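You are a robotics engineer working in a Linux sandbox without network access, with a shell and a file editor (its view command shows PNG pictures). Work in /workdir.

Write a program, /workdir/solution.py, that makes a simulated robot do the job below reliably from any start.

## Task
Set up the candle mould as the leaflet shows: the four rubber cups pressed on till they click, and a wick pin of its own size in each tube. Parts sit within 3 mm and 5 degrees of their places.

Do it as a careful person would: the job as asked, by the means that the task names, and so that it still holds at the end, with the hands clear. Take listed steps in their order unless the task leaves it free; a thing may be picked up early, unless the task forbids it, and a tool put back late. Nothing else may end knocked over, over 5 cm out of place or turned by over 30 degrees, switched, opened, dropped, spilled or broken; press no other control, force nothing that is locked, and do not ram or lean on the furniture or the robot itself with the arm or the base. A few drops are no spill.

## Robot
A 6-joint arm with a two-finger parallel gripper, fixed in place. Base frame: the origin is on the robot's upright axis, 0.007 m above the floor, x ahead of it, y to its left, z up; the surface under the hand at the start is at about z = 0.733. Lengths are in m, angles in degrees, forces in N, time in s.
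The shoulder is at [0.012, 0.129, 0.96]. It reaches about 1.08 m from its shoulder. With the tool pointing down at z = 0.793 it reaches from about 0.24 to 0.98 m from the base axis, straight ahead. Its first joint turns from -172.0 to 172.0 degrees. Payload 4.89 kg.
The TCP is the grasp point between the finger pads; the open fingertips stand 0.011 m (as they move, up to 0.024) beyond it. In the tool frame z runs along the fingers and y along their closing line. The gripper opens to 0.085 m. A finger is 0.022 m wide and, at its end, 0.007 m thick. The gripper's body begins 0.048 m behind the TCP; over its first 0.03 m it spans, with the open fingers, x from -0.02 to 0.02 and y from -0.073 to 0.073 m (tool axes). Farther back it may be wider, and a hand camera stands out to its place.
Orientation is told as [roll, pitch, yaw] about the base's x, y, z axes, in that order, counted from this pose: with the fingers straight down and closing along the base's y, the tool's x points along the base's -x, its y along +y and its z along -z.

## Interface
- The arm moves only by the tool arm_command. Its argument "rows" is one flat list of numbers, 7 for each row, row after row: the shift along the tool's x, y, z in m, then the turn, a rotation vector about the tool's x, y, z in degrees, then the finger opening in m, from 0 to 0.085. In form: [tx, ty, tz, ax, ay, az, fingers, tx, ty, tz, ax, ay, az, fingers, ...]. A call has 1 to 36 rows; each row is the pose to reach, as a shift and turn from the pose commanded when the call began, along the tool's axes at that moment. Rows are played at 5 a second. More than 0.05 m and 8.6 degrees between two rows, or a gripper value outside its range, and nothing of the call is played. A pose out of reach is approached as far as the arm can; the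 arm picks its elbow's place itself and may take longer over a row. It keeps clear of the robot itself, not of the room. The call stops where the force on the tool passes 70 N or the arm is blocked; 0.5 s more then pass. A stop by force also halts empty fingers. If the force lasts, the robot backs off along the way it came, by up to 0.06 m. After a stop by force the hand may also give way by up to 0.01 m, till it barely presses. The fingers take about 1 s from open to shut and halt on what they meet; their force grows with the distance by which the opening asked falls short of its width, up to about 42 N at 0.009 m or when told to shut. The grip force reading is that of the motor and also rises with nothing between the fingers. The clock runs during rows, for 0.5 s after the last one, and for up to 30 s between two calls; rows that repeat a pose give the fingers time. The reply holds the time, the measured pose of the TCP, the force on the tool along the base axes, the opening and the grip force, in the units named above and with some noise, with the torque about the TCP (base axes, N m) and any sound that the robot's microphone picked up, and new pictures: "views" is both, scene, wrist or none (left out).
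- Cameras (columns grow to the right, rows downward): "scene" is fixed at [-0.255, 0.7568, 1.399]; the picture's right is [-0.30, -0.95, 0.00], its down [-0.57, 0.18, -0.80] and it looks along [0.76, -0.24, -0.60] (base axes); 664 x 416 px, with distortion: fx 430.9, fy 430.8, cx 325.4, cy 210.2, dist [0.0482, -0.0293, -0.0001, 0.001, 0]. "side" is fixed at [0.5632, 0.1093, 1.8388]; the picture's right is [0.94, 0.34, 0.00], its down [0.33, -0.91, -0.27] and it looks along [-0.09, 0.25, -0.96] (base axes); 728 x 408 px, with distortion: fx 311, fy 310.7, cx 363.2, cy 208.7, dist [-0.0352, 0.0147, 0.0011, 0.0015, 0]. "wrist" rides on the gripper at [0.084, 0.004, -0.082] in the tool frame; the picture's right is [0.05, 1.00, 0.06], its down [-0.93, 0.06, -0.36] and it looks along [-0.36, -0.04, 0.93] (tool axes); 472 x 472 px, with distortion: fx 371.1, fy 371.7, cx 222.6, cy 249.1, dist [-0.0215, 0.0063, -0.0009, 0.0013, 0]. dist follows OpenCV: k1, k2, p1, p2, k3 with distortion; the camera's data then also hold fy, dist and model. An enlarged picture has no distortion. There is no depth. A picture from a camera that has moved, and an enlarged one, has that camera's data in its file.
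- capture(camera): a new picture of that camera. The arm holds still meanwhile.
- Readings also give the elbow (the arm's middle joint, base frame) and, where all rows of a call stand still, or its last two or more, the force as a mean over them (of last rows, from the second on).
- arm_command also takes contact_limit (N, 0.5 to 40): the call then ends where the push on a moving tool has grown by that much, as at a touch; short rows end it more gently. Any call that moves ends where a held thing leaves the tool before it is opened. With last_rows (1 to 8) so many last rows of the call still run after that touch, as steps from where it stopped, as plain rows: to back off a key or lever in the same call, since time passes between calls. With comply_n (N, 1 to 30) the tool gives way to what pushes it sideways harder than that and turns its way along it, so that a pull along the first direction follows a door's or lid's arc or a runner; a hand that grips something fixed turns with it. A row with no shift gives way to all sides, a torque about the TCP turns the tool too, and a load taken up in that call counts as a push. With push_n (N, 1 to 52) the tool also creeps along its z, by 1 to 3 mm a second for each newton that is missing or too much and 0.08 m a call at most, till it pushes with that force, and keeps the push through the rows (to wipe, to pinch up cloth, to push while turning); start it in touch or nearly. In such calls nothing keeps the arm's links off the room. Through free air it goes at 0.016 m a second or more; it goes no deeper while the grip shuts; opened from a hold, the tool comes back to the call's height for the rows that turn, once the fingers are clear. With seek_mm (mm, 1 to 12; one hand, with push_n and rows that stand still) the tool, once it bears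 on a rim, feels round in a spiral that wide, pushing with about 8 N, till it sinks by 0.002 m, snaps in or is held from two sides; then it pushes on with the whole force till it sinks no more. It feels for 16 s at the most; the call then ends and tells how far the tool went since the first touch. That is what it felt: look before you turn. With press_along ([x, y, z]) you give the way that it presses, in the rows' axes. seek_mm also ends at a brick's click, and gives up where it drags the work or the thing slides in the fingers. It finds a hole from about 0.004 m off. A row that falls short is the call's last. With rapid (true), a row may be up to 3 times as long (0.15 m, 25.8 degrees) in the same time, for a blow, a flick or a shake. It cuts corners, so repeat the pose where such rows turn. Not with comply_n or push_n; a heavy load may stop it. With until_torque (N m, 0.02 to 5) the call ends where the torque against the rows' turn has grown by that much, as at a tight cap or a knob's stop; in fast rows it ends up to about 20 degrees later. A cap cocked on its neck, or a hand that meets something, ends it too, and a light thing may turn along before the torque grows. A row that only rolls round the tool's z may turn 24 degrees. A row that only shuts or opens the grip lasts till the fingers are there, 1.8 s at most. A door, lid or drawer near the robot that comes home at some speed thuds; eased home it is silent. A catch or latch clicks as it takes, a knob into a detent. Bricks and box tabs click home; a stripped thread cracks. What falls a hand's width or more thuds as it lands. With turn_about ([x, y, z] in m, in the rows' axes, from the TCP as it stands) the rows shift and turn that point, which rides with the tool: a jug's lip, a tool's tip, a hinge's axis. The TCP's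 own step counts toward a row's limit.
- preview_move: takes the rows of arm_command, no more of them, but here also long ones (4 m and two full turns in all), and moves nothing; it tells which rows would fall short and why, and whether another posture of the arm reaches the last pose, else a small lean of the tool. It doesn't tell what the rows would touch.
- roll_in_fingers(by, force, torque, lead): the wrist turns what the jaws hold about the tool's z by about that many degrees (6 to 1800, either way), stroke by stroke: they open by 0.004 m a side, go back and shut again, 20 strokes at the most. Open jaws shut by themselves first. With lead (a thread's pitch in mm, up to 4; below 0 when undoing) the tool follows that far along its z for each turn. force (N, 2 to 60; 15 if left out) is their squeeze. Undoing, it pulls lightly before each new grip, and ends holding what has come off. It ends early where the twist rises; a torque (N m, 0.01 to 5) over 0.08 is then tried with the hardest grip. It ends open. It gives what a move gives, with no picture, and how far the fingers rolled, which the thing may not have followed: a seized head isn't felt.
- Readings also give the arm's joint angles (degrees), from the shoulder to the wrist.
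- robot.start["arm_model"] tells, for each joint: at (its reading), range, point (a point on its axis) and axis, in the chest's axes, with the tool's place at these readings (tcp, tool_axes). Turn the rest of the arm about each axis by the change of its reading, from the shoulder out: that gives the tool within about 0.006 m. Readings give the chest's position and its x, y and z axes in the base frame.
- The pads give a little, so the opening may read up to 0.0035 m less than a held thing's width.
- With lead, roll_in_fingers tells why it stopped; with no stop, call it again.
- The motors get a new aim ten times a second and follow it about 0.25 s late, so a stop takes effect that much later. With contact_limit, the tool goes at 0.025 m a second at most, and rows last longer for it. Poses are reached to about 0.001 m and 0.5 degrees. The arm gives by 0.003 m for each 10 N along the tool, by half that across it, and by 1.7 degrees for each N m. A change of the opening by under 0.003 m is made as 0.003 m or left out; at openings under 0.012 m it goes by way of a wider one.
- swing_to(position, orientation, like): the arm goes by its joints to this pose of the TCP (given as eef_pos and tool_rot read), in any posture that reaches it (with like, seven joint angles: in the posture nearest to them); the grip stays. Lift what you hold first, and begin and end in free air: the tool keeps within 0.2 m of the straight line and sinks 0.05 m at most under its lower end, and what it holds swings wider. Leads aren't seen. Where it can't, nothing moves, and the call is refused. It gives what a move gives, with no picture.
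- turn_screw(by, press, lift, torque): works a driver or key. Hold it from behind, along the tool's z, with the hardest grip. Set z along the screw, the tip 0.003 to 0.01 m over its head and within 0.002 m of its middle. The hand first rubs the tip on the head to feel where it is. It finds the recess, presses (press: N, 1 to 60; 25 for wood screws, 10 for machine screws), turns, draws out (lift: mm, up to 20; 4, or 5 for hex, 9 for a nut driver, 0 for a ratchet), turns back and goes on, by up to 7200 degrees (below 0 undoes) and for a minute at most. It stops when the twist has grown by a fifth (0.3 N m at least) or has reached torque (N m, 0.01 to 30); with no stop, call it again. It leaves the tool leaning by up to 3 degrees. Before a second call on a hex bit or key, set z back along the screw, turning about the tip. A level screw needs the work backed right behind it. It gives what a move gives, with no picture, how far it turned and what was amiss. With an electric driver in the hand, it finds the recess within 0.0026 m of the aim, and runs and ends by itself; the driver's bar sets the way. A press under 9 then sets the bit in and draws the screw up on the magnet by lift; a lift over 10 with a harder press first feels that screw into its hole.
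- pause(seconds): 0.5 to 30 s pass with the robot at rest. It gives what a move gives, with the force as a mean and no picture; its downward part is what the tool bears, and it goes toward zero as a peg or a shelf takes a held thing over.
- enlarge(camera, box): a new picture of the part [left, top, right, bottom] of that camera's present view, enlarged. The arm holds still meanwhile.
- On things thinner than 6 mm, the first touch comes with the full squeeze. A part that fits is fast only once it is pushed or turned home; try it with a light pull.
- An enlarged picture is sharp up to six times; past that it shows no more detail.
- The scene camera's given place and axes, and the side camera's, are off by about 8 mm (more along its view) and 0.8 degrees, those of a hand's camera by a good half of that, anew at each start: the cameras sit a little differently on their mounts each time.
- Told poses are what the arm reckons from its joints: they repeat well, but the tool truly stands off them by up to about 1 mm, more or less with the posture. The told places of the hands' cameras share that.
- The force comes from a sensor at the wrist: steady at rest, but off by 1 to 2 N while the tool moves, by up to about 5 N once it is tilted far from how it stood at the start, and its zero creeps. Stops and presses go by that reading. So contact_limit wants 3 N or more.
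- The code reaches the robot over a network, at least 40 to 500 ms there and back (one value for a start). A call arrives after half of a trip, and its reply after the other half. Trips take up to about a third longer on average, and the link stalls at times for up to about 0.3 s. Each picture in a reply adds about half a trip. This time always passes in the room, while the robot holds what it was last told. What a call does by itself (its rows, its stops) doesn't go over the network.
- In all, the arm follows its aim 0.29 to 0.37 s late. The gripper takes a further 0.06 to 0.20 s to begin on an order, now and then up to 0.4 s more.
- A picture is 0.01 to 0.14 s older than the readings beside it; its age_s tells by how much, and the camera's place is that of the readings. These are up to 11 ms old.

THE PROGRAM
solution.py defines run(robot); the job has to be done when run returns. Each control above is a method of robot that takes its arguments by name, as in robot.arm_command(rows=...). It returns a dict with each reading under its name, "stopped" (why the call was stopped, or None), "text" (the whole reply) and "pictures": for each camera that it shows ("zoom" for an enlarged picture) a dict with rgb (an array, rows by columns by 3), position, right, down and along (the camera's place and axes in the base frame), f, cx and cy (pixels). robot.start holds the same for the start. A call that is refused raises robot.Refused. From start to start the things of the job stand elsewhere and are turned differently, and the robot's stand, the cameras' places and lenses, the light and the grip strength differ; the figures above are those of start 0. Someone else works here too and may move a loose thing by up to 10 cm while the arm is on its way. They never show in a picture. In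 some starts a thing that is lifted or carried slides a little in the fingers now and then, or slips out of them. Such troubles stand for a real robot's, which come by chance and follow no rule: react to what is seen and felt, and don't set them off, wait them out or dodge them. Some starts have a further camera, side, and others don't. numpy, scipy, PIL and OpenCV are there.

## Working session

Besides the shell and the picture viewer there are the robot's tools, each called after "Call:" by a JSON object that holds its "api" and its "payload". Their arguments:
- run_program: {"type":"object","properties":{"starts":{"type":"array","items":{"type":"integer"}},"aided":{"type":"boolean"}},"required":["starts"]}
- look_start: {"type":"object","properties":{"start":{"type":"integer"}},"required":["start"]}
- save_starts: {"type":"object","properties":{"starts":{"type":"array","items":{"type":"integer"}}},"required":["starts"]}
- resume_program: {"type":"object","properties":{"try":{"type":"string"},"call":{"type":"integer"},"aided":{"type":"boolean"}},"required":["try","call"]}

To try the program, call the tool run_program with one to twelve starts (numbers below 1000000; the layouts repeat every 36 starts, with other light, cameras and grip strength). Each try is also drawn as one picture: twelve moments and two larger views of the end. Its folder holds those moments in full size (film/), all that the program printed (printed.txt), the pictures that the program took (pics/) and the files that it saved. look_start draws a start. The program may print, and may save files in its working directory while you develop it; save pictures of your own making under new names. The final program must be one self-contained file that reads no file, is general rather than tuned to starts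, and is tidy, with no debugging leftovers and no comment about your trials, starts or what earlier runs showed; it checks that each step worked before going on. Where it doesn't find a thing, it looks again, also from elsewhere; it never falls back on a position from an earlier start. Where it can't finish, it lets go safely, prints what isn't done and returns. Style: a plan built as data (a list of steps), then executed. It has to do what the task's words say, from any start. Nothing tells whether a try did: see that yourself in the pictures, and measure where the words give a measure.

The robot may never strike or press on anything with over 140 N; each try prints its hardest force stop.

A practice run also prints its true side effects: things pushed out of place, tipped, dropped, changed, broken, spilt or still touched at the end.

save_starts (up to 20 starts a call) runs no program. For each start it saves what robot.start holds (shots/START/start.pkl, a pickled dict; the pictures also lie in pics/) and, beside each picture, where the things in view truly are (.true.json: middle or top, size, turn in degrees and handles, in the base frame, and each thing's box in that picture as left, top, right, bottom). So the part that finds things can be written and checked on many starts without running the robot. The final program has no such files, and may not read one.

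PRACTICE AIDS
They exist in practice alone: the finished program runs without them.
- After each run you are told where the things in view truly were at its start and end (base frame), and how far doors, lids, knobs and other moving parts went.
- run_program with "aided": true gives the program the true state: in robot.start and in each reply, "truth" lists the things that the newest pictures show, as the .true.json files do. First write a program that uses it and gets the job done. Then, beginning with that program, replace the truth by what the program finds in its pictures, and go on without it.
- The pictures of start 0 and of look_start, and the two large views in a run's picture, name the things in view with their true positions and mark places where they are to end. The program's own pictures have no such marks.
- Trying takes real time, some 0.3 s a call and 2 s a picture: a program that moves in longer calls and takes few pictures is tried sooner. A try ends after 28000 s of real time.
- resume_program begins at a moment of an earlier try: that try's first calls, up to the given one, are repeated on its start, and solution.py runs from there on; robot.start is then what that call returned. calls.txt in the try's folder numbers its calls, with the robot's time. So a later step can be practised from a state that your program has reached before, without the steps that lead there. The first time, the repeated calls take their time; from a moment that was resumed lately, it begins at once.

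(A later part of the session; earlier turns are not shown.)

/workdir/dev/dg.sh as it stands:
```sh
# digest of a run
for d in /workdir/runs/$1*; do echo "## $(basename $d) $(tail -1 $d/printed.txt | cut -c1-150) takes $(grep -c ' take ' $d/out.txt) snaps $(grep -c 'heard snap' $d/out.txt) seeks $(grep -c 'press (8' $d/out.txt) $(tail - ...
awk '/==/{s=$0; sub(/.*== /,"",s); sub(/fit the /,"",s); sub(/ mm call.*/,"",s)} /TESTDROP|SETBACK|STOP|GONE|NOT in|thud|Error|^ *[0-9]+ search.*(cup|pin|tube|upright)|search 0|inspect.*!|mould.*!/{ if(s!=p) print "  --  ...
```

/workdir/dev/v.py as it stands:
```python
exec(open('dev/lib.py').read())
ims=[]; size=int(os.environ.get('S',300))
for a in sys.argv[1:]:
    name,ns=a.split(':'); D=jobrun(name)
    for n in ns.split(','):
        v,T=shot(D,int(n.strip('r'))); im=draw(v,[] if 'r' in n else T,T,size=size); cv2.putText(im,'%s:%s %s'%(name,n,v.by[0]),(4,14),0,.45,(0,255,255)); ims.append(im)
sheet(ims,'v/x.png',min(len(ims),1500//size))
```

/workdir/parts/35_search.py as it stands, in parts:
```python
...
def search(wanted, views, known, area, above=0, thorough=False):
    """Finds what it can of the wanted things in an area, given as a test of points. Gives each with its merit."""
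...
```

Call:
{"api": "run_program", "payload": {"starts": [62,63,64,65], "aided": true}}

```text
start 62: the program ran to its end; ended at 1839 s after 945 calls; force stops 0; side effects: none; picture: runs/021_start62/film.png
truly, at the start (base frame, m): candle mould base middle [0.539, 0.409, 0.76], turned -138.0 degrees; oak upright middle [0.306, 0.705, 0.805], turned -49.0 degrees; oak upright middle [0.398, 0.626, 0.805], turned 131.0 degrees; holed rail middle [0.411, 0.725, 0.766], turned -49.0 degrees; slim pewter tube middle [0.597, 0.281, 0.757], turned -32.0 degrees; slim wick pin middle [0.67, 0.304, 0.759], turned -170.0 degrees; stout pewter tube middle [0.903, 0.1, 0.798], turned 61.0 degrees; stout wick pin middle [0.76, 0.016, 0.756], turned -143.0 degrees; stout pewter tube middle [0.834, 0.116, 0.806], turned 127.0 degrees; stout wick pin middle [0.681, 0.107, 0.756], turned -133.0 degrees; slim pewter tube middle [0.704, 0.135, 0.757], turned -136.0 degrees; slim wick pin middle [0.628, 0.197, 0.759], turned 25.0 degrees; rubber cup middle [0.279, 0.774, 0.76], turned 76.0 degrees; rubber cup middle [0.359, 0.518, 0.76], turned -14.0 degrees; rubber cup middle [0.42, 0.569, 0.76], turned -103.0 degrees; rubber cup middle [0.264, 0.605, 0.752], turned 26.0 degrees
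truly, at the end (base frame, m): candle mould base middle [0.539, 0.409, 0.76], turned -138.0 degrees; oak upright middle [0.626, 0.486, 0.809], turned 132.0 degrees; oak upright middle [0.452, 0.331, 0.809], turned -48.0 degrees; holed rail middle [0.539, 0.408, 0.848], turned 42.0 degrees; slim pewter tube middle [0.596, 0.46, 0.819], turned 79.0 degrees; slim wick pin middle [0.482, 0.357, 0.863], turned 158.0 degrees; stout pewter tube middle [0.559, 0.427, 0.819], turned -70.0 degrees; stout wick pin middle [0.56, 0.427, 0.863], turned 171.0 degrees; stout pewter tube middle [0.518, 0.389, 0.819], turned 69.0 degrees; stout wick pin middle [0.518, 0.389, 0.863], turned -97.0 degrees; slim pewter tube middle [0.481, 0.358, 0.819], turned -145.0 degrees; slim wick pin middle [0.596, 0.46, 0.863], turned 86.0 degrees; rubber cup middle [0.518, 0.39, 0.764], turned -3.0 degrees; rubber cup middle [0.596, 0.46, 0.764], turned 46.0 degrees; rubber cup middle [0.559, 0.427, 0.764], turned -164.0 degrees; rubber cup middle [0.481, 0.357, 0.764], turned -122.0 degrees
The candle mould is set up.

start 63: the program ran to its end; ended at 3043 s after 1701 calls; force stops 0; side effects: cm pin2 on the floor; picture: runs/021_start63/film.png
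truly, at the start (base frame, m): candle mould base middle [0.421, 0.519, 0.753], turned -129.0 degrees; oak upright middle [0.121, 0.794, 0.797], turned 141.0 degrees; oak upright middle [0.224, 0.709, 0.797], turned 141.0 degrees; holed rail middle [0.22, 0.809, 0.758], turned -39.0 degrees; slim pewter tube middle [0.487, 0.338, 0.749], turned 107.0 degrees; slim wick pin middle [0.552, 0.395, 0.776], turned 17.0 degrees; stout pewter tube middle [0.633, 0.19, 0.791], turned 101.0 degrees; stout wick pin middle [0.852, 0.331, 0.749], turned 93.0 degrees; stout pewter tube middle [0.754, 0.263, 0.798], turned 111.0 degrees; stout wick pin middle [0.697, 0.139, 0.749], turned -7.0 degrees; slim pewter tube middle [0.566, 0.424, 0.755], turned 53.0 degrees; slim wick pin middle [0.512, 0.295, 0.752], turned -138.0 degrees; rubber cup middle [0.1, 0.757, 0.753], turned -94.0 degrees; rubber cup middle [0.142, 0.671, 0.753], turned -36.0 degrees; rubber cup middle [0.147, 0.624, 0.748], turned 26.0 degrees; rubber cup middle [0.23, 0.572, 0.745], turned -36.0 degrees
truly, at the end (base frame, m): candle mould base middle [0.421, 0.519, 0.753], turned -129.0 degrees; oak upright middle [0.348, 0.428, 0.801], turned 141.0 degrees; oak upright middle [0.494, 0.609, 0.801], turned 141.0 degrees; holed rail middle [0.422, 0.519, 0.84], turned 51.0 degrees; slim pewter tube middle [0.47, 0.579, 0.811], turned 178.0 degrees; slim wick pin middle [0.552, 0.395, 0.776], turned 17.0 degrees; stout pewter tube middle [0.405, 0.498, 0.811], turned 34.0 degrees; stout wick pin middle [0.439, 0.54, 0.856], turned 5.0 degrees; stout pewter tube middle [0.438, 0.541, 0.811], turned 101.0 degrees; stout wick pin middle [0.397, 0.086, 0.017], turned 115.0 degrees; slim pewter tube middle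 [0.374, 0.459, 0.811], turned 97.0 degrees; slim wick pin middle [0.512, 0.295, 0.752], turned -138.0 degrees; rubber cup middle [0.404, 0.497, 0.756], turned 106.0 degrees; rubber cup middle [0.47, 0.579, 0.756], turned -54.0 degrees; rubber cup middle [0.373, 0.459, 0.756], turned 27.0 degrees; rubber cup middle [0.438, 0.54, 0.756], turned 103.0 degrees
Stopped, as no stout pin was found. Not done: fit the stout pin at +29 mm; fit the slim pin at -81 mm; fit the slim pin at +81 mm; check the finished mould.

start 64: the program ran to its end; ended at 2429 s after 1561 calls; force stops 0; side effects: cm pin2 on the floor; picture: runs/021_start64/film.png
truly, at the start (base frame, m): candle mould base middle [0.486, 0.543, 0.763], turned 47.0 degrees; oak upright middle [0.162, 0.813, 0.806], turned 142.0 degrees; oak upright middle [0.255, 0.713, 0.806], turned 140.0 degrees; holed rail middle [0.257, 0.831, 0.768], turned -38.0 degrees; slim pewter tube middle [0.574, 0.287, 0.76], turned 20.0 degrees; slim wick pin middle [0.648, 0.506, 0.762], turned 124.0 degrees; stout pewter tube middle [0.835, 0.239, 0.8], turned 169.0 degrees; stout wick pin middle [0.894, 0.343, 0.759], turned -53.0 degrees; stout pewter tube middle [0.745, 0.156, 0.8], turned 167.0 degrees; stout wick pin middle [0.681, 0.249, 0.759], turned 24.0 degrees; slim pewter tube middle [0.724, 0.356, 0.767], turned 46.0 degrees; slim wick pin middle [0.548, 0.343, 0.763], turned 176.0 degrees; rubber cup middle [0.123, 0.84, 0.763], turned 25.0 degrees; rubber cup middle [0.269, 0.597, 0.755], turned -82.0 degrees; rubber cup middle [0.317, 0.654, 0.755], turned -8.0 degrees; rubber cup middle [0.175, 0.688, 0.763], turned -52.0 degrees
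truly, at the end (base frame, m): candle mould base middle [0.486, 0.543, 0.763], turned 47.0 degrees; oak upright middle [0.562, 0.626, 0.81], turned 137.0 degrees; oak upright middle [0.409, 0.46, 0.81], turned 137.0 degrees; holed rail middle [0.486, 0.543, 0.848], turned 47.0 degrees; slim pewter tube middle [0.435, 0.487, 0.82], turned -20.0 degrees; slim wick pin middle [0.648, 0.506, 0.762], turned 124.0 degrees; stout pewter tube middle [0.468, 0.523, 0.82], turned -155.0 degrees; stout wick pin middle [0.468, 0.523, 0.863], turned -165.0 degrees; stout pewter tube middle [0.504, 0.562, 0.82], turned 13.0 degrees; stout wick pin middle [0.282, 0.175, 0.019], turned 157.0 degrees; slim pewter tube middle [0.536, 0.598, 0.82], turned -158.0 degrees; slim wick pin middle [0.553, 0.388, 0.762], turned 117.0 degrees; rubber cup middle [0.537, 0.598, 0.767], turned 102.0 degrees; rubber cup middle [0.504, 0.562, 0.767], turned -108.0 degrees; rubber cup middle [0.468, 0.523, 0.767], turned -81.0 degrees; rubber cup middle [0.435, 0.488, 0.767], turned -49.0 degrees
Stopped, as no stout pin was found. Not done: fit the stout pin at +29 mm; fit the slim pin at -81 mm; fit the slim pin at +81 mm; check the finished mould.

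start 65: the program ran to its end; ended at 1570 s after 778 calls; force stops 0; side effects: cm tube0 was dropped, not set down; cm deck was dropped, not set down; cm tube1 was dropped, not set down; picture: runs/021_start65/film.png
truly, at the start (base frame, m): candle mould base middle [0.391, 0.623, 0.761], turned -43.0 degrees; oak upright middle [0.088, 0.862, 0.807], turned 137.0 degrees; oak upright middle [0.19, 0.768, 0.807], turned 137.0 degrees; holed rail middle [0.191, 0.871, 0.767], turned -43.0 degrees; slim pewter tube middle [0.55, 0.571, 0.757], turned -45.0 degrees; slim wick pin middle [0.541, 0.427, 0.768], turned 55.0 degrees; stout pewter tube middle [0.788, 0.393, 0.8], turned -106.0 degrees; stout wick pin middle [0.603, 0.209, 0.757], turned -129.0 degrees; stout pewter tube middle [0.536, 0.269, 0.8], turned -92.0 degrees; stout wick pin middle [0.766, 0.263, 0.757], turned -79.0 degrees; slim pewter tube middle [0.424, 0.392, 0.757], turned 50.0 degrees; slim wick pin middle [0.496, 0.407, 0.784], turned 30.0 degrees; rubber cup middle [0.029, 0.845, 0.761], turned -80.0 degrees; rubber cup middle [0.046, 0.742, 0.757], turned -144.0 degrees; rubber cup middle [0.132, 0.694, 0.761], turned 25.0 degrees; rubber cup middle [0.165, 0.688, 0.761], turned 40.0 degrees
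truly, at the end (base frame, m): candle mould base middle [0.391, 0.623, 0.761], turned -43.0 degrees; oak upright middle [0.479, 0.542, 0.811], turned -133.0 degrees; oak upright middle [0.303, 0.705, 0.811], turned -133.0 degrees; holed rail middle [0.391, 0.623, 0.851], turned 137.0 degrees; slim pewter tube middle [0.45, 0.569, 0.822], turned -81.0 degrees; slim wick pin middle [0.332, 0.678, 0.868], turned 81.0 degrees; stout pewter tube middle [0.37, 0.643, 0.822], turned -40.0 degrees; stout wick pin middle [0.412, 0.604, 0.868], turned -146.0 degrees; stout pewter tube middle [0.412, 0.604, 0.822], turned 151.0 degrees; stout wick pin middle [0.37, 0.643, 0.868], turned -13.0 degrees; slim pewter tube middle [0.332, 0.678, 0.822], turned -119.0 degrees; slim wick pin middle [0.45, 0.569, 0.868], turned 96.0 degrees; rubber cup middle [0.412, 0.604, 0.765], turned -54.0 degrees; rubber cup middle [0.45, 0.569, 0.765], turned -87.0 degrees; rubber cup middle [0.37, 0.643, 0.765], turned -28.0 degrees; rubber cup middle [0.332, 0.677, 0.765], turned -55.0 degrees
The candle mould is set up.
```

```bash
cd /workdir; sed -i 's/SETBACK|STOP/TESTDROP|SETBACK|STOP/' dev/dg.sh; bash dev/dg.sh 021 70 | cut -c1-125
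```

```text
## 021_start62 The candle mould is set up. takes 30 snaps 4 seeks 12 1837 END cpu 176 mem 634
  -- upright at -122
 380   heard thud
 383 TESTDROP upright
 383 SETBACK dropped for the test  call 216
 400 search 1/1 9s v54-56 upright[0.44 0.641 0.804]/0:0.87
  -- upright at +122
 476 TESTDROP upright
 476 SETBACK dropped for the test  call 270
 492 search 1/1 8s v68-70 upright[0.496 0.516 0.751]/90:1.20
  -- rail at +0
 623 TESTDROP rail
 623 SETBACK dropped for the test  call 348
  -- stout tube at -29
 721 TESTDROP stout tube
 721 SETBACK dropped for the test  call 415
 737 search 1/1 8s v101-103 stout tube[0.729 0.216 0.794]/41:0.34
 770   STOP row 5: the held thing left the tool
 779 SETBACK the stout tube didn't come with the hand  call 450
  -- slim tube at -81
 906   STOP row 5: the held thing left the tool
 915 SETBACK the slim tube didn't come with the hand  call 513
 921 inspect slim tube[0.595 0.285 0.755]/83 [-1.5 3.9 -1.8] v128:0.27/182! true[-4 2 2]/3
 937 search 1/1 7s v130-132 slim tube[0.59 0.286 0.757]/87:1.06
 970   heard thud
 973 TESTDROP slim tube
 973 SETBACK dropped for the test  call 548
 992 search 1/1 8s v137-139 slim tube[0.621 0.259 0.757]/87:1.17
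  -- stout pin at -29
1123   heard thud
1126 TESTDROP stout pin
1126 SETBACK dropped for the test  call 626
1145 search 1/1 4s v158-160 stout pin[0.815 -0.062 0.756]/68:1.32
1272 SETBACK the stout pin didn't go in  call 681
1362 SETBACK the stout pin has slipped  call 714
1449 SETBACK the stout pin has slipped  call 746
  -- stout pin at +29
1513 inspect stout pin[0.784 0.456 0.789]/60 [-1.4 1.9 -1.4] v187:0.02/178! true[37 33 -33]/8
1527 search 1/1 4s v189-191 stout pin[0.821 0.489 0.756]/68:0.96
1612   NOT in place stout pin 29 [4.1 1.1 4][2 -11.1 -0.5]  true[1 -1 2]/5
  -- slim pin at -81
1683 TESTDROP slim pin
1683 SETBACK dropped for the test  call 855
1699 search 1/1 3s v208-210 slim pin[0.595 0.237 0.754]/76:0.76
## 021_start63 Stopped, as no stout pin was found. Not done: fit the stout pin at +29 mm; fit the slim pin at -81 mm; fit the
  -- cup at +29
 238 SETBACK the cup is no longer where it was v34:0.00/0! call 140
  -- upright at -122
 395 TESTDROP upright
 395 SETBACK dropped for the test  call 218
 410 search 1/1 8s v57-59 upright[0.471 0.674 0.752]/91:0.93
  -- upright at +122
 490   heard thud
 493 TESTDROP upright
 493 SETBACK dropped for the test  call 272
 508 search 1/1 8s v71-73 upright[0.619 0.775 0.766]/93:0.58
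 643 SETBACK the upright didn't go in  call 328
 783 SETBACK the upright didn't go in  call 374
  -- rail at +0
 904 TESTDROP rail
 904 SETBACK dropped for the test  call 428
  -- stout tube at -29
1006 TESTDROP stout tube
1006 SETBACK dropped for the test  call 496
1021 search 1/1 7s v113-115 stout tube[0.754 0.264 0.8]/0:1.44
  -- slim tube at -81
1166   heard thud
1168 TESTDROP slim tube
1168 SETBACK dropped for the test  call 573
1184 search 1/1 7s v134-136 slim tube[0.638 0.552 0.752]/87:1.21
  -- stout pin at -29
1347   heard thud
1349   heard thud, thud
1350 TESTDROP stout pin
1350 SETBACK dropped for the test  call 666
1369 search 0/1 4s v160-162
  -- stout pin at +29
1474 search 1/1 23s v170-184 stout pin[0.398 0.786 0.767]/17:0.13
1507 inspect stout pin[0.399 0.788 0.769]/19 [0.5 2.1 1.8] v185:0.11/154! true[40 -248 87]/-19
1507 search 1/1 23s v170-184 stout pin[0.389 0.823 0.768]/17:0.12
1535 inspect stout pin[0.392 0.824 0.767]/26 [2.9 0.7 -0.3] v187:0.18/154! true[47 -284 89]/-26
1535 search 1/1 24s v170-184 stout pin[0.368 0.881 0.763]/122:0.11
1565 inspect stout pin[0.368 0.881 0.758]/123 [-0.4 0.4 -5] v189:0.18/187! true[71 -341 98]/-123
1583 search 1/1 5s v191-194 stout pin[0.103 1.064 0.751]/85:0.10
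1607 inspect stout pin[0.102 1.067 0.749]/85 [-1 2.6 -1.2] v195:0.05/187! true[337 -527 107]/-85
1607 search 1/1 5s v191-194 stout pin[0.142 1.108 0.752]/91:0.09
1624 inspect stout pin[0.142 1.107 0.752]/87 [-0.7 -0.5 -0.4] v197:0.05/177! true[297 -567 104]/-87
1624 search 0/1 6s v191-194
1653 search 0/1 5s v199-202
1678 search 1/1 5s v203-206 stout pin[0.459 0.805 0.761]/132:0.16
1691 inspect stout pin[0.458 0.806 0.764]/137 [-0.7 1 2.7] v207:0.06/184! true[-19 -266 92]/-137
1691 search 1/1 5s v203-206 stout pin[0.473 0.689 0.756]/106:0.10
1702 inspect stout pin[0.474 0.689 0.756]/108 [0.5 -0.2 -0.4] v209:0.09/186! true[-35 -149 100]/-108
1702 search 0/1 5s v203-206
1702 SETBACK no stout pin was found  call 878
1757 search 1/1 22s v211-225 stout pin[0.438 0.781 0.769]/14:0.15
1788 inspect stout pin[0.439 0.782 0.767]/14 [0.7 0.4 -1.5] v226:0.17/156! true[0 -242 89]/-14
1788 search 1/1 21s v211-225 stout pin[0.424 0.822 0.767]/13:0.12
1816 inspect stout pin[0.423 0.822 0.769]/10 [-1.4 -0.7 1.8] v228:0.20/168! true[16 -282 87]/-10
1816 search 0/1 21s v211-225
1859 search 1/1 5s v230-233 stout pin[0.765 0.884 0.767]/19:0.13
1877 inspect stout pin[0.761 0.882 0.769]/23 [-3.8 -1.4 1.5] v234:0.06/175! true[-322 -342 87]/-23
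1877 search 1/1 5s v230-233 stout pin[0.71 0.931 0.767]/19:0.08
1887 inspect stout pin[0.71 0.929 0.767]/21 [-0.3 -1.2 -0.2] v236:0.01/177! true[-271 -389 89]/-21
1887 search 1/1 5s v230-233 stout pin[0.774 0.875 0.768]/19:0.11
1898 inspect stout pin[0.774 0.876 0.769]/19 [-0.2 0.7 1.6] v238:0.01/176! true[-335 -336 87]/-19
1914   STOP short [2.7 -3.7 0.5][1.8 0.3 -1.6] [50.5, 39.0, 0.0, 82.5, 112.7, 146.2, -120.5] 
1916 SETBACK the arm was stopped on its way  call 1009
1968 search 1/1 23s v242-256 stout pin[0.656 0.837 0.767]/14:0.16
2002 inspect stout pin[0.657 0.838 0.766]/17 [1.2 1.3 -0.7] v257:0.35/153! true[-218 -298 90]/-17
2002 search 0/1 23s v242-256
2046 search 1/1 4s v259-262 stout pin[0.683 0.892 0.758]/110:0.27
2064 inspect stout pin[0.683 0.894 0.758]/117 [-0.2 1.1 0.8] v263:0.01/186! true[-244 -354 98]/-117
2064 search 1/1 5s v259-262 stout pin[0.643 0.907 0.753]/52:0.18
2081 inspect stout pin[0.644 0.911 0.753]/55 [0.5 3.8 -0.7] v265:0.17/153! true[-205 -371 103]/-55
## 021_start64 Stopped, as no stout pin was found. Not done: fit the stout pin at +29 mm; fit the slim pin at -81 mm; fit the
  -- find the base and the parts call 0
  67 search 14/14 23s v0-13 slim tube[0.725 0.358 0.768]/86:0.31
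  -- upright at -122
 385   heard thud
 388 TESTDROP upright
 388 SETBACK dropped for the test  call 218
 407 search 1/1 9s v56-58 upright[0.212 0.772 0.805]/0:0.95
  -- upright at +122
 483 TESTDROP upright
 483 SETBACK dropped for the test  call 272
 502 search 1/1 8s v70-72 upright[0.282 0.757 0.806]/0:1.23
  -- rail at +0
 576   heard thud
 579 TESTDROP rail
 579 SETBACK dropped for the test  call 333
  -- stout tube at -29
 690 TESTDROP stout tube
 690 SETBACK dropped for the test  call 403
 708 search 1/1 7s v98-100 stout tube[0.834 0.239 0.8]/0:1.13
  -- slim tube at -81
 846   heard thud
 849 TESTDROP slim tube
 849 SETBACK dropped for the test  call 483
 864   GONE slim pin[0.548 0.343 0.762]/110 0.12/449
 864 search 2/2 8s v119-121 slim pin[0.552 0.388 0.762]/110:1.00 slim tube[0.553 0.322 0.76]/86:0.88
 887 SETBACK the slim tube is no longer where it was v124:0.37/191! call 506
  -- stout pin at -29
1054   heard thud, thud
1057 TESTDROP stout pin
1057 SETBACK dropped for the test  call 585
1077 search 0/1 4s v148-150
  -- stout pin at +29
1177 search 1/1 22s v158-172 stout pin[0.454 1.077 0.765]/104:0.24
1221 inspect stout pin[0.454 1.077 0.765]/104 [0 0 0] v173:0.00/0! true[14 -554 98]/-104
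1221 search 0/1 21s v158-172
1262 search 1/1 4s v175-178 stout pin[1.024 0.344 0.77]/130:0.25
1275 inspect stout pin[1.026 0.343 0.769]/134 [2.4 -1 -1.4] v179:0.06/192! true[-558 180 94]/-134
1275 search 1/1 5s v175-178 stout pin[0.975 0.323 0.763]/88:0.17
1286 inspect stout pin[0.976 0.324 0.767]/90 [0.1 0.5 3.9] v181:0.00/179! true[-508 199 96]/-90
1286 search 1/1 5s v175-178 stout pin[0.877 0.348 0.774]/16:0.16
1297 inspect stout pin[0.873 0.349 0.779]/14 [-4.3 0.7 4.9] v183:0.09/157! true[-405 174 84]/-14
1317 search 1/1 5s v185-188 stout pin[0.157 1.122 0.764]/89:0.18
1339 inspect stout pin[0.157 1.119 0.769]/98 [0.6 -2.8 4.8] v189:0.11/186! true[311 -596 94]/-98
1339 search 1/1 5s v185-188 stout pin[0.163 1.127 0.764]/89:0.23
1349 inspect stout pin[0.163 1.124 0.764]/88 [0.6 -3.2 0.4] v191:0.10/187! true[305 -601 99]/-88
1349 search 1/1 5s v185-188 stout pin[0.277 1.025 0.775]/13:0.09
1360 inspect stout pin[0.276 1.024 0.775]/14 [-1.5 -0.6 0.4] v193:0.01/153! true[192 -501 88]/-14
1379 search 0/1 4s v195-198
1379 SETBACK no stout pin was found  call 798
1434 search 1/1 22s v199-213 stout pin[0.454 1.077 0.765]/104:0.26
1472 inspect stout pin[0.454 1.077 0.765]/104 [0 0 0] v214:0.00/0! true[14 -554 98]/-104
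1472 search 0/1 23s v199-213
1516 search 1/1 4s v216-219 stout pin[0.977 0.322 0.762]/88:0.17
1530 inspect stout pin[0.979 0.321 0.767]/93 [1.7 -0.7 4.5] v220:0.01/184! true[-511 202 96]/-93
1530 search 1/1 4s v216-219 stout pin[1.024 0.344 0.77]/133:0.18
1541 inspect stout pin[1.026 0.347 0.762]/130 [1.9 3.5 -8.4] v222:0.07/186! true[-558 176 101]/-130
1541 search 1/1 4s v216-219 stout pin[0.877 0.348 0.775]/16:0.17
1552 inspect stout pin[0.874 0.348 0.779]/15 [-3.4 0.2 4.4] v224:0.09/155! true[-406 175 84]/-15
1574 search 1/1 5s v226-229 stout pin[0.157 1.124 0.764]/91:0.23
1592 inspect stout pin[0.155 1.128 0.758]/89 [-2.3 3.9 -5.8] v230:0.07/185! true[313 -605 105]/-89
1592 search 1/1 4s v226-229 stout pin[0.178 1.11 0.772]/134:0.12
1608 inspect stout pin[0.18 1.114 0.763]/135 [1.3 3.3 -8.4] v232:0.03/191! true[288 -591 100]/-135
1608 search 1/1 5s v226-229 stout pin[0.274 1.027 0.774]/13:0.12
1620 inspect stout pin[0.274 1.029 0.773]/14 [0 1.6 -0.9] v234:0.01/150! true[194 -506 90]/-14
1639 search 0/1 5s v236-239
1639 SETBACK no stout pin was found  call 967
1698 search 1/1 21s v240-254 stout pin[0.453 1.076 0.767]/104:0.23
1738 inspect stout pin[0.453 1.076 0.767]/104 [0 0 0] v255:0.00/0! true[15 -553 96]/-104
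1738 search 0/1 22s v240-254
1780 search 1/1 4s v257-260 stout pin[1.037 0.358 0.762]/88:0.19
## 021_start65 The candle mould is set up. takes 26 snaps 4 seeks 3 1568 END cpu 166 mem 596
  -- cup at -81
 204   STOP row 5: the held thing left the tool
  -- cup at +81
 431   STOP row 4: the held thing left the tool
  -- upright at -122
 471   heard thud
 475 TESTDROP upright
 475 SETBACK dropped for the test  call 235
 495 search 1/1 8s v59-61 upright[0.199 0.797 0.776]/90:0.70
  -- upright at +122
 586 TESTDROP upright
 586 SETBACK dropped for the test  call 290
 604   GONE rail[0.192 0.872 0.766]/0 0.16/1066
 604 search 1/1 8s v73-75 upright[0.264 0.663 0.768]/90:0.72
  -- rail at +0
 708 TESTDROP rail
 708 SETBACK dropped for the test  call 352
 727   GONE cup[0.412 0.603 0.764]/0 0.17/262
  -- stout tube at -29
 819   heard thud
 823 TESTDROP stout tube
 823 SETBACK dropped for the test  call 419
 844 search 1/1 6s v101-103 stout tube[0.748 0.435 0.801]/0:1.60
  -- slim tube at -81
 999   heard thud, thud
1002 TESTDROP slim tube
1002 SETBACK dropped for the test  call 499
1020 search 1/1 8s v122-124 slim tube[0.553 0.784 0.757]/87:0.94
  -- stout pin at -29
1198   heard thud
1201 TESTDROP stout pin
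1201 SETBACK dropped for the test  call 591
1219 search 1/1 4s v148-150 stout pin[0.476 0.259 0.756]/68:1.52
  -- slim pin at -81
1349 TESTDROP slim pin
1349 SETBACK dropped for the test  call 668
1367 search 1/1 4s v169-171 slim pin[0.473 0.327 0.76]/110:1.18
```

```bash
cd /workdir && awk '$1>=1126 && $1<=1680' runs/021_start62/out.txt | cut -c1-150
```

```text
1126 TESTDROP stout pin
1126 SETBACK dropped for the test  call 626
1145 search 1/1 4s v158-160 stout pin[0.815 -0.062 0.756]/68:1.32
1156 inspect stout pin[0.681 0.107 0.756]/68 [-0.1 0 0.3] v161:0.81/179 v162:0.84/179 true[0 0 0]/-0
1156 take cost 2.5 hold 0 tilt 38>30 open +32 call 648
1166   lower short -0.3 
1171   held [0 0.1] 0.0 w-0.2/23N v163:0.84/175 v164:0.83/139 true[1 0 0]/0
1181   held [0.3 0.2] -0.1 w-0.2/23N v165:0.77/139 true[0 0 1]/-0
1181   mould [0.3 -1.4 0] v165:0.59/725 
1185   lower short 16.3 touch
1202   press (8,) [-1.2 1.7 -2.1] [-0.9, -0.6, 7.4] None
1205   held [0 0] 0.0 w-0.2/23N v166:0.48/140 true[-1 -2 1]/10
1205   mould [-1.2 0.6 0] v166:0.59/692 
1209   lower short 14.6 touch
1227   press (8,) [-1.8 -0.1 -2] [-0.6, -0.4, 4.8] None
1230   held [-0.7 -0.6] 0.9 w-0.2/23N v167:0.44/141! v167:0.49/137 true[-1 -3 1]/12
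1230   mould [0 0.2 0] v167:0.61/711 
1234   lower short 14.7 touch
1251   press (8,) [0.6 1.3 -3] [-1.8, 0.7, 6.8] None
1253   lower short 11.9 touch
1270   press (8,) [-1.8 2.3 -1.2] [-0.3, 0.8, 5.6] None
1272 SETBACK the stout pin didn't go in  call 681
1282   lower short 33.5 touch
1294 inspect stout pin[0.815 -0.061 0.756]/68 [-0.4 0.5 0.4] v168:0.81/179 v169:0.79/174 true[0 0 0]/-0
1294 take cost 2.5 hold 0 tilt 38>30 open +32 call 691
1301   lower short 0.6 
1306   held [0.2 0.1] -0.1 w-0.2/19N v170:0.86/176 v171:0.78/140 true[0 0 0]/-0
1319   held [0.3 0.1] -0.0 w-0.2/20N v172:0.76/140 true[0 0 0]/1
1319   mould [0.2 -0.6 0] v172:0.61/719 
1323   lower short 15.1 touch
1340   press (8,) [-1.2 3.4 -4.1] [-1.5, 0.6, 7.2] None
1342   lower short 11.0 touch
1359   press (8,) [-1.8 2 -1.3] [-1.3, 0.2, 6.3] None
1362   held [0 0] 0.0 w-0.2/19N v173:0.43/139! v173:0.42/139! v173:0.41/136! true[-2 -5 4]/17
1362 SETBACK the stout pin has slipped  call 714
1376   lower short 0.2 
1385 inspect stout pin[0.608 0.618 0.756]/68 [2.6 -1.9 -1] v174:0.80/179 v175:0.82/164 true[0 0 0]/-0
1385 take cost 2.5 hold 0 tilt 38>30 open +32 call 724
1393   lower short -0.3 
1398   held [0.2 0.2] -0.0 w-0.2/19N v176:0.86/175 v177:0.83/140 true[0 0 0]/0
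1405   held [0.1 0.1] 0.1 w-0.2/19N v178:0.79/141 true[0 0 0]/-0
1405   mould [-0.1 0.4 0] v178:0.62/693 
1409   lower short 15.9 touch
1427   press (8,) [0.1 -2.7 -4.4] [-0.6, 1.9, 7.0] None
1428   lower short 11.5 touch
1445   press (8,) [-3.5 2.4 -0.9] [-0.8, 0.7, 7.3] None
1449   held [0 0] 0.0 w-0.2/19N v179:0.42/140! v179:0.44/140! v179:0.43/139! true[-2 -5 3]/17
1449 SETBACK the stout pin has slipped  call 746
1462   lower short -0.4 
1471 inspect stout pin[0.606 0.619 0.756]/68 [1.5 -1.1 -0.6] v180:0.80/180 v181:0.81/164 true[1 0 0]/-0
1471 take cost 2.5 hold 0 tilt 38>30 open +32 call 756
1479   lower short 0.3 
1484   held [0.1 0.1] 0.0 w-0.2/19N v182:0.85/175 v183:0.82/141 true[0 1 1]/-0
1491   held [0.1 0.1] 0.0 w-0.2/18N v184:0.77/141 true[0 0 0]/-0
1491   mould [-0.2 -0.5 0] v184:0.70/704 
1496   lower short 3.6 touch
1506   mould [0 -0.2 0.4] v186:0.78/1072 
1506 inspect stout pin[0.558 0.427 0.864]/0 [0.1 -0.4 2.1] v185:0.83/139 v186:0.81/114 true[1 1 -1]/-0
1506   in_place stout pin -29 [0.8 -0.3 1.7][0 0 0]  true[1 1 -1]/-0
1506 == fit the stout pin at +29 mm call 775
1513 inspect stout pin[0.784 0.456 0.789]/60 [-1.4 1.9 -1.4] v187:0.02/178! true[37 33 -33]/8
1527 search 1/1 4s v189-191 stout pin[0.821 0.489 0.756]/68:0.96
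1539 inspect stout pin[0.821 0.489 0.756]/68 [0.1 0.1 0.3] v192:0.72/179 v193:0.83/187 true[0 0 0]/-0
1539 take cost 4.3 hold 0 tilt 10>70 open +32 call 799
1545   lower short 0.5 
1550   held [0 0] 0.0 w-0.2/24N v194:0.75/185 v195:0.85/163 true[0 -1 0]/0
1560   held [0.1 0.1] -0.0 w-0.2/24N v196:0.86/163 true[0 -1 0]/-0
1560   mould [1.3 1 0] v196:0.75/596 
1565   lower short 9.3 touch
1582   press (8,) [-0.4 2 -4.4] [-2.7, 2.2, 4.6] None
1584   lower short 4.8 touch
1601   press (8,) [-0.6 -1.8 -0.6] [0.4, 4.4, 7.6] None
1612   mould [-0.5 -0.2 -0.3] v198:0.69/1150 
1612 inspect stout pin[0.516 0.386 0.866]/11 [-1.9 -3.4 3.7] v197:0.71/152 v198:0.60/128 true[1 -1 2]/5
1612   NOT in place stout pin 29 [4.1 1.1 4][2 -11.1 -0.5]  true[1 -1 2]/5
1612 take cost 0.6 hold 0 tilt 11>0 open +32 call 821
1625   lower short -0.1 
1630   held [0.3 0.1] 0.5 w-0.2/19N v199:0.55/129 v200:0.78/102 true[1 1 1]/-1
1638   held [0.3 0.1] 0.5 w-0.2/18N v201:0.74/105 true[0 -1 2]/1
1638   mould [0.2 0.2 0] v201:0.59/750 
1643   lower short 3.0 touch
1652   mould [-0.8 0.7 0] v203:0.70/1087 
1652 inspect stout pin[0.518 0.389 0.864]/0 [0.2 -0.8 1.8] v202:0.81/141 v203:0.84/122 true[0 0 -1]/-0
1652   in_place stout pin 29 [1.1 -0.4 1.8][0 0 0]  true[0 0 -1]/-0
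1652 == fit the slim pin at -81 mm call 841
1659 inspect slim pin[0.628 0.197 0.76]/110 [0.4 -0.2 0.1] v204:0.85/159 v205:0.86/167 true[0 0 -1]/0
1659 take cost 8.4 hold 1 tilt 0>35 open +32 call 845
1673   lower short 0.1 
1678   held [0.2 0.2] -0.0 w-0.5/18N v206:0.90/152 v207:0.86/138 true[0 0 0]/-0
```

```bash
cd /workdir && awk '$1>=493 && $1<=880' runs/021_start63/out.txt | cut -c1-150
```

```text
 493 TESTDROP upright
 493 SETBACK dropped for the test  call 272
 508 search 1/1 8s v71-73 upright[0.619 0.775 0.766]/93:0.58
 523 inspect upright[0.618 0.775 0.763]/92 [0 0.1 -2.5] v74:0.74/207 v75:0.78/221 true[1 -1 -1]/-0
 523 take cost 3.0 hold 0 tilt 52>40 open +22 call 293
 536   lower short 0.3 
 541   held [-0.1 -0.1] -0.1 w0.2/33N v76:0.76/142 v77:0.76/109 true[0 0 -1]/0
 555   held [0 0.1] -0.7 w0.2/32N v78:0.52/115 true[3 -3 -1]/8
 555   mould [0 0.5 0] v78:0.78/244 
 558   lower short 19.7 touch
 575   press (8,) [0.3 -1.5 -0.9] [2.7, 1.7, 9.6] None
 578   held [-0.2 -0.1] -0.2 w0.2/32N v79:0.57/115 true[3 -3 0]/8
 578   mould [0 0.2 0] v79:0.80/252 
 581   lower short 19.0 touch
 599   press (8,) [-0.3 1.1 -1.1] [1.3, -0.9, 9.6] None
 601   held [0.1 0.1] -0.5 w0.2/32N v80:0.63/115 true[2 -2 1]/5
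 601   mould [0 0 0] v80:0.80/248 
 605   lower short 20.8 touch
 622   press (8,) [0.4 1.5 -3.9] [-3.6, -2.0, 12.0] None
 624   lower short 17.1 touch
 641   press (8,) [-4.2 -0.5 -1.9] [0.2, 3.7, 9.6] None
 643 SETBACK the upright didn't go in  call 328
 658   lower short 7.2 touch
 668 inspect upright[0.65 0.606 0.762]/90 [0.4 0.7 -8] v81:0.78/142 v82:0.78/235 true[-1 -1 -1]/-0
 668 take cost 2.5 hold 0 tilt 40>50 open +22 call 339
 676   lower short -0.2 
 681   held [-0.1 -0.2] -0.0 w0.2/31N v83:0.76/138 v84:0.73/112 true[-1 -1 -1]/0
 693   held [-0.2 -0.2] -0.5 w0.2/31N v85:0.82/112 true[-1 0 0]/-1
 693   mould [-0.1 -0.6 0] v85:0.79/195 
 696   lower short 20.8 touch
 714   press (8,) [-0.4 -0.8 -4.2] [4.8, -1.2, 11.3] None
 715   lower short 16.5 touch
 732   press (8,) [-1.3 -0.1 -1.7] [7.7, -2.5, 13.5] None
 735   held [0.1 0] 0.5 w0.2/31N v86:0.56/112 true[-4 3 4]/9
 735   mould [0.2 -0.1 0] v86:0.79/205 
 738   lower short 14.1 touch
 756   press (8,) [-0.3 1.4 -1.9] [2.4, -3.5, 12.7] None
 759   held [-0.1 0] -0.3 w0.2/30N v87:0.45/112 true[-5 4 6]/12
 759   mould [-0.2 0.1 0] v87:0.77/194 
 762   lower short 12.0 touch
 780   press (8,) [-0.1 1.8 -1.4] [0.9, -6.2, 11.1] None
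 783 SETBACK the upright didn't go in  call 374
 799   lower short 2.0 touch
 808 inspect upright[0.65 0.606 0.763]/90 [0.1 1.6 -1.2] v88:0.57/142 v89:0.46/233 true[3 -12 -2]/-0
 808 take cost 2.5 hold 0 tilt 40>50 open +22 call 385
 815   lower short 0.3 
 820   held [0 0] 0.2 w0.2/31N v90:0.57/137 v91:0.60/112 true[4 -12 -2]/-0
 832   held [0 0] 0.0 w0.2/31N v92:0.63/112 true[0 -1 12]/-0
 832   mould [-0.1 0.2 0] v92:0.81/194 
 836   lower short 7.5 touch
 855   press (8,) [-1.2 0.3 -19] [6.3, 2.7, 8.4] None
 868   mould [0.4 0.3 0.2] v94:0.80/597 
 868 inspect upright[0.348 0.429 0.802]/0 [-0.4 -0.4 0.4] v93:0.88/90 v94:0.71/178 true[0 -1 -1]/-0
 868   in_place upright 122 [0.2 -0.4 0.1][0 0 -0.4]  true[0 -1 -1]/-0
 868 == fit the rail at +0 mm call 407
```

```bash
cd /workdir && cat > dev/ins.py <<'EOF'
import glob,re,sys,collections
R=collections.defaultdict(list)
for f in sorted(sum([glob.glob('runs/%s*/out.txt'%a) for a in sys.argv[1:]],[])):
    kind=None; L=open(f).read().split('\n'); tilt=''
    for i,l in enumerate(L):
        m=re.search('== fit the (.*) at',l)
        if m: kind=m[1]
        m=re.search(r'tilt \d+>(\d+)',l)
        if m: tilt=m[1]
        if ' mould ' in l and 'held' in L[i-1] and 'lower' in L[i+1]:
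            s=[]; j=i+1
            while j<len(L) and ('lower' in L[j] or 'press (8' in L[j] or 'heard' in L[j]):
                if 'lower' in L[j]: s.append('%.0f'%float(L[j].split()[3]))
                elif 'press' in L[j]: s.append('s'+re.search(r'\[.*?\]',L[j])[0].replace(' ',','))
                j+=1
            R[kind].append('t%s:'%tilt+''.join(s))
for k,v in R.items(): print(k,len(v),'clean',collections.Counter(x.split(':')[1] for x in v if 's' not in x).most_common(),' '.join(x for x in v if 's' in x),'\n')
EOF
python dev/ins.py 017 018 019 021; S=370 python dev/v.py "021_start62:165,166,172,184"
```

```text
cup 44 clean [('7', 17), ('8', 8), ('6', 8), ('4', 5), ('3', 4), ('2', 1), ('10', 1)]  

upright 27 clean [('3', 6), ('2', 4), ('4', 2)] t20:20s[-1.2,-2.1,-17.9] t0:19s[-2,-1.7,-17.2] t0:20s[0.4,-1.5,-18.7] t0:20s[0.5,-0.9,-18.9] t0:20s[0.2,-1.6,-18.6] t0:21s[-0.5,1.3,-17.7] t40:20s[0.3,-1.5,-0.9] t40:19s[-0.3,1.1,-1.1] t40:21s[0.4,1.5,-3.9]17s[-4.2,-0.5,-1.9] t50:21s[-0.4,-0.8,-4.2]16s[-1.3,-0.1,-1.7] t50:14s[-0.3,1.4,-1.9] t50:12s[-0.1,1.8,-1.4] t50:8s[-1.2,0.3,-19] t0:20s[0.5,-0.4,-18.4] t50:22s[0.1,-0.7,-18.9] 

rail 10 clean [('2', 4), ('3', 3), ('1', 1), ('4', 1)] t0:16s[-0.7,1.2,-13.4] 

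stout tube 30 clean [('2', 13), ('3', 4), ('4', 1)] t0:33s[-0.8,2,-33.6] t0:34s[-0.4,-0.3,-31.9] t0:34s[-0.2,-0.6,-32] t20:33s[1.1,1.3,-31.6] t10:35s[-0.7,0.2,-34.6] t20:34s[2.4,-1.4,-33.5] t10:34s[2,1,-32.4] t0:40s[1.8,1.3,-33.7]6s[1.4,1.9,-0.3] t0:10s[-0.2,1.2,-3.3]6s[-1.5,0.8,-0.4] t30:34s[-1,-2.7,-31.9] t0:35s[-0.1,1.9,-33.8] t0:35s[1.3,-2.1,-34.8] 

slim tube 18 clean [('2', 9), ('4', 4), ('3', 3), ('1', 1)] t40:35s[0.1,-0.6,-32.3] 

stout pin 22 clean [('2', 5), ('3', 5), ('1', 3), ('4', 2)] t30:5s[0.4,-2.4,-1.1] t30:16s[-1.2,1.7,-2.1] t30:15s[-1.8,-0.1,-2] t30:15s[0.6,1.3,-3]12s[-1.8,2.3,-1.2] t30:15s[-1.2,3.4,-4.1]11s[-1.8,2,-1.3] t30:16s[0.1,-2.7,-4.4]12s[-3.5,2.4,-0.9] t70:9s[-0.4,2,-4.4]5s[-0.6,-1.8,-0.6] 

slim pin 15 clean [('3', 6), ('2', 4), ('1', 2), ('4', 2)] t50:11s[0.8,-2.4,-7] 
```

View /workdir/v/x.png

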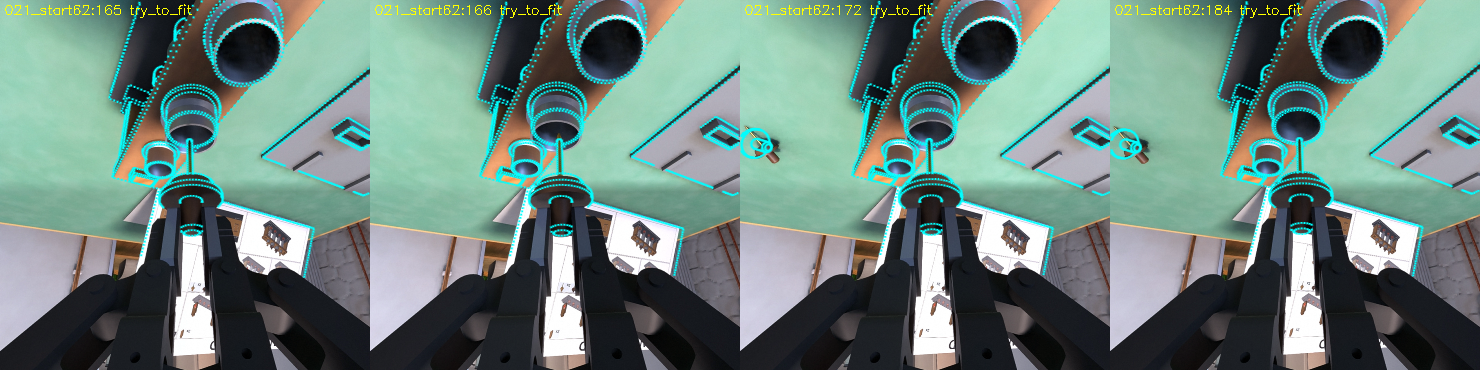

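```bash
cd /workdir && awk '$1>=737 && $1<=890' runs/021_start62/out.txt | cut -c1-150; grep -B8 -A14 "1.8 1.3 -33.7" runs/0*/out.txt | cut -c1-170
```

```text
 737 search 1/1 8s v101-103 stout tube[0.729 0.216 0.794]/41:0.34
 752 inspect stout tube[0.729 0.216 0.794]/41 [-0.1 0.3 -0.3] v104:0.83/221 v105:0.83/203 true[0 0 0]/-0
 760 inspect stout tube[0.903 0.099 0.798]/0 [-0.1 -0.2 0] v106:0.72/191 v107:0.83/202 true[0 1 0]/0
 760 take cost 0.6 hold 0 tilt 0>0 open +22 call 440
 767   lower short 0.3 
 770   STOP row 5: the held thing left the tool
 773   held [0 0] 0.0 w-5.1/0N v108:0.80/197 true[0 0 -45]/-0
 776   lower short 14.2 touch
 779 SETBACK the stout tube didn't come with the hand  call 450
 785 inspect stout tube[0.903 0.099 0.798]/0 [0.1 -0.5 0.2] v110:0.79/192 v111:0.84/201 true[0 1 0]/-0
 785 take cost 0.6 hold 0 tilt 0>0 open +22 call 454
 799   lower short -0.2 
 804   held [0.2 0] 0.2 w-1.1/18N v112:0.84/197 v113:0.75/148 true[0 0 0]/1
 818   held [0.3 0.2] 0.2 w-1.1/17N v114:0.70/147 true[1 -1 0]/1
 818   mould [0.3 -0.4 0] v114:0.73/340 
 824   lower short 3.4 touch
 836   mould [-0.4 0.1 -0.1] v116:0.77/1018 
 836 inspect stout tube[0.558 0.427 0.819]/0 [-0.6 0.3 1.8] v115:0.86/192 v116:0.79/193 true[0 0 0]/-0
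 836   in_place stout tube -29 [0.7 -1 2][0 0 0]  true[0 0 0]/-0
 836 == fit the stout tube at +29 mm call 475
 844 inspect stout tube[0.729 0.216 0.794]/42 [0.2 -0.3 0.4] v117:0.81/220 v118:0.84/202 true[0 0 0]/-1
 844 take cost 1.2 hold 0 tilt 22>20 open +22 call 479
 855   lower short 0.1 
 861   held [0 0] -0.1 w-2.1/17N v119:0.85/218 v120:0.77/176 true[0 0 0]/-0
 870   held [0.4 0.4] -0.0 w-2.1/17N v121:0.75/177 true[0 0 0]/-0
 870   mould [0.2 -0.5 0] v121:0.74/468 
 876   lower short 3.9 touch
 886   mould [-0.4 0.2 -0.1] v123:0.78/1202 
 886 inspect stout tube[0.518 0.39 0.819]/0 [0.4 0.2 1.9] v122:0.86/191 v123:0.79/191 true[0 0 0]/-0
 886   in_place stout tube 29 [-0.1 -0.4 2][0 0 0]  true[0 0 0]/-0
 886 == fit the slim tube at -81 mm call 499
runs/019_start74/out.txt- 552 == fit the stout tube at -29 mm call 299
runs/019_start74/out.txt- 563 inspect stout tube[0.909 0.099 0.794]/0 [1 -1 -0.3] v76:0.72/221 v77:0.71/221 
runs/019_start74/out.txt- 563 take cost 0.6 hold 0 tilt 0>0 open +22 call 303
runs/019_start74/out.txt- 574   lower short 0.3 
runs/019_start74/out.txt- 579   held [1.5 1.3] -2.0 w-2.1/18N v78:0.79/196 v79:0.40/137! v79:0.66/139 
runs/019_start74/out.txt- 591   held [1 0.8] -0.7 w-2.1/18N v80:0.39/139! v80:0.51/141 
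runs/019_start74/out.txt- 591   mould [0.1 1.5 0] v80:0.61/439 
runs/019_start74/out.txt- 597   lower short 39.9 touch
runs/019_start74/out.txt: 616   press (8,) [1.8 1.3 -33.7] [-1.2, -1.0, 8.2] None
runs/019_start74/out.txt- 618   lower short 5.9 touch
runs/019_start74/out.txt- 635   press (8,) [1.4 1.9 -0.3] [-4.0, -3.7, 9.2] None
runs/019_start74/out.txt- 640   held [-0.2 0] 0.7 w-2.1/18N v81:0.48/144 
runs/019_start74/out.txt- 640   mould [-0.4 0 0] v81:0.58/455 
runs/019_start74/out.txt- 646   lower short 10.5 touch
runs/019_start74/out.txt- 664   press (8,) [-0.2 1.2 -3.3] [0.3, -1.9, 8.6] None
runs/019_start74/out.txt- 665   lower short 6.5 touch
runs/019_start74/out.txt- 683   press (8,) [-1.5 0.8 -0.4] [1.6, -3.8, 9.0] None
runs/019_start74/out.txt- 687   held [-2.4 -1.7] -0.2 w-2.1/18N v82:0.25/144! v82:0.41/137! v82:0.75/135 
runs/019_start74/out.txt- 687   mould [0.1 0 0] v82:0.61/450 
runs/019_start74/out.txt- 694   lower short 2.0 touch
runs/019_start74/out.txt- 704   mould [0.1 -2.3 0.7] v84:0.76/898 
runs/019_start74/out.txt- 704 inspect stout tube[0.66 0.526 0.815]/0 [1.1 -0.6 1.6] v83:0.78/175 v84:0.83/183 
runs/019_start74/out.txt- 704   in_place stout tube -29 [0.1 -0.3 1][0 0 0]  
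```

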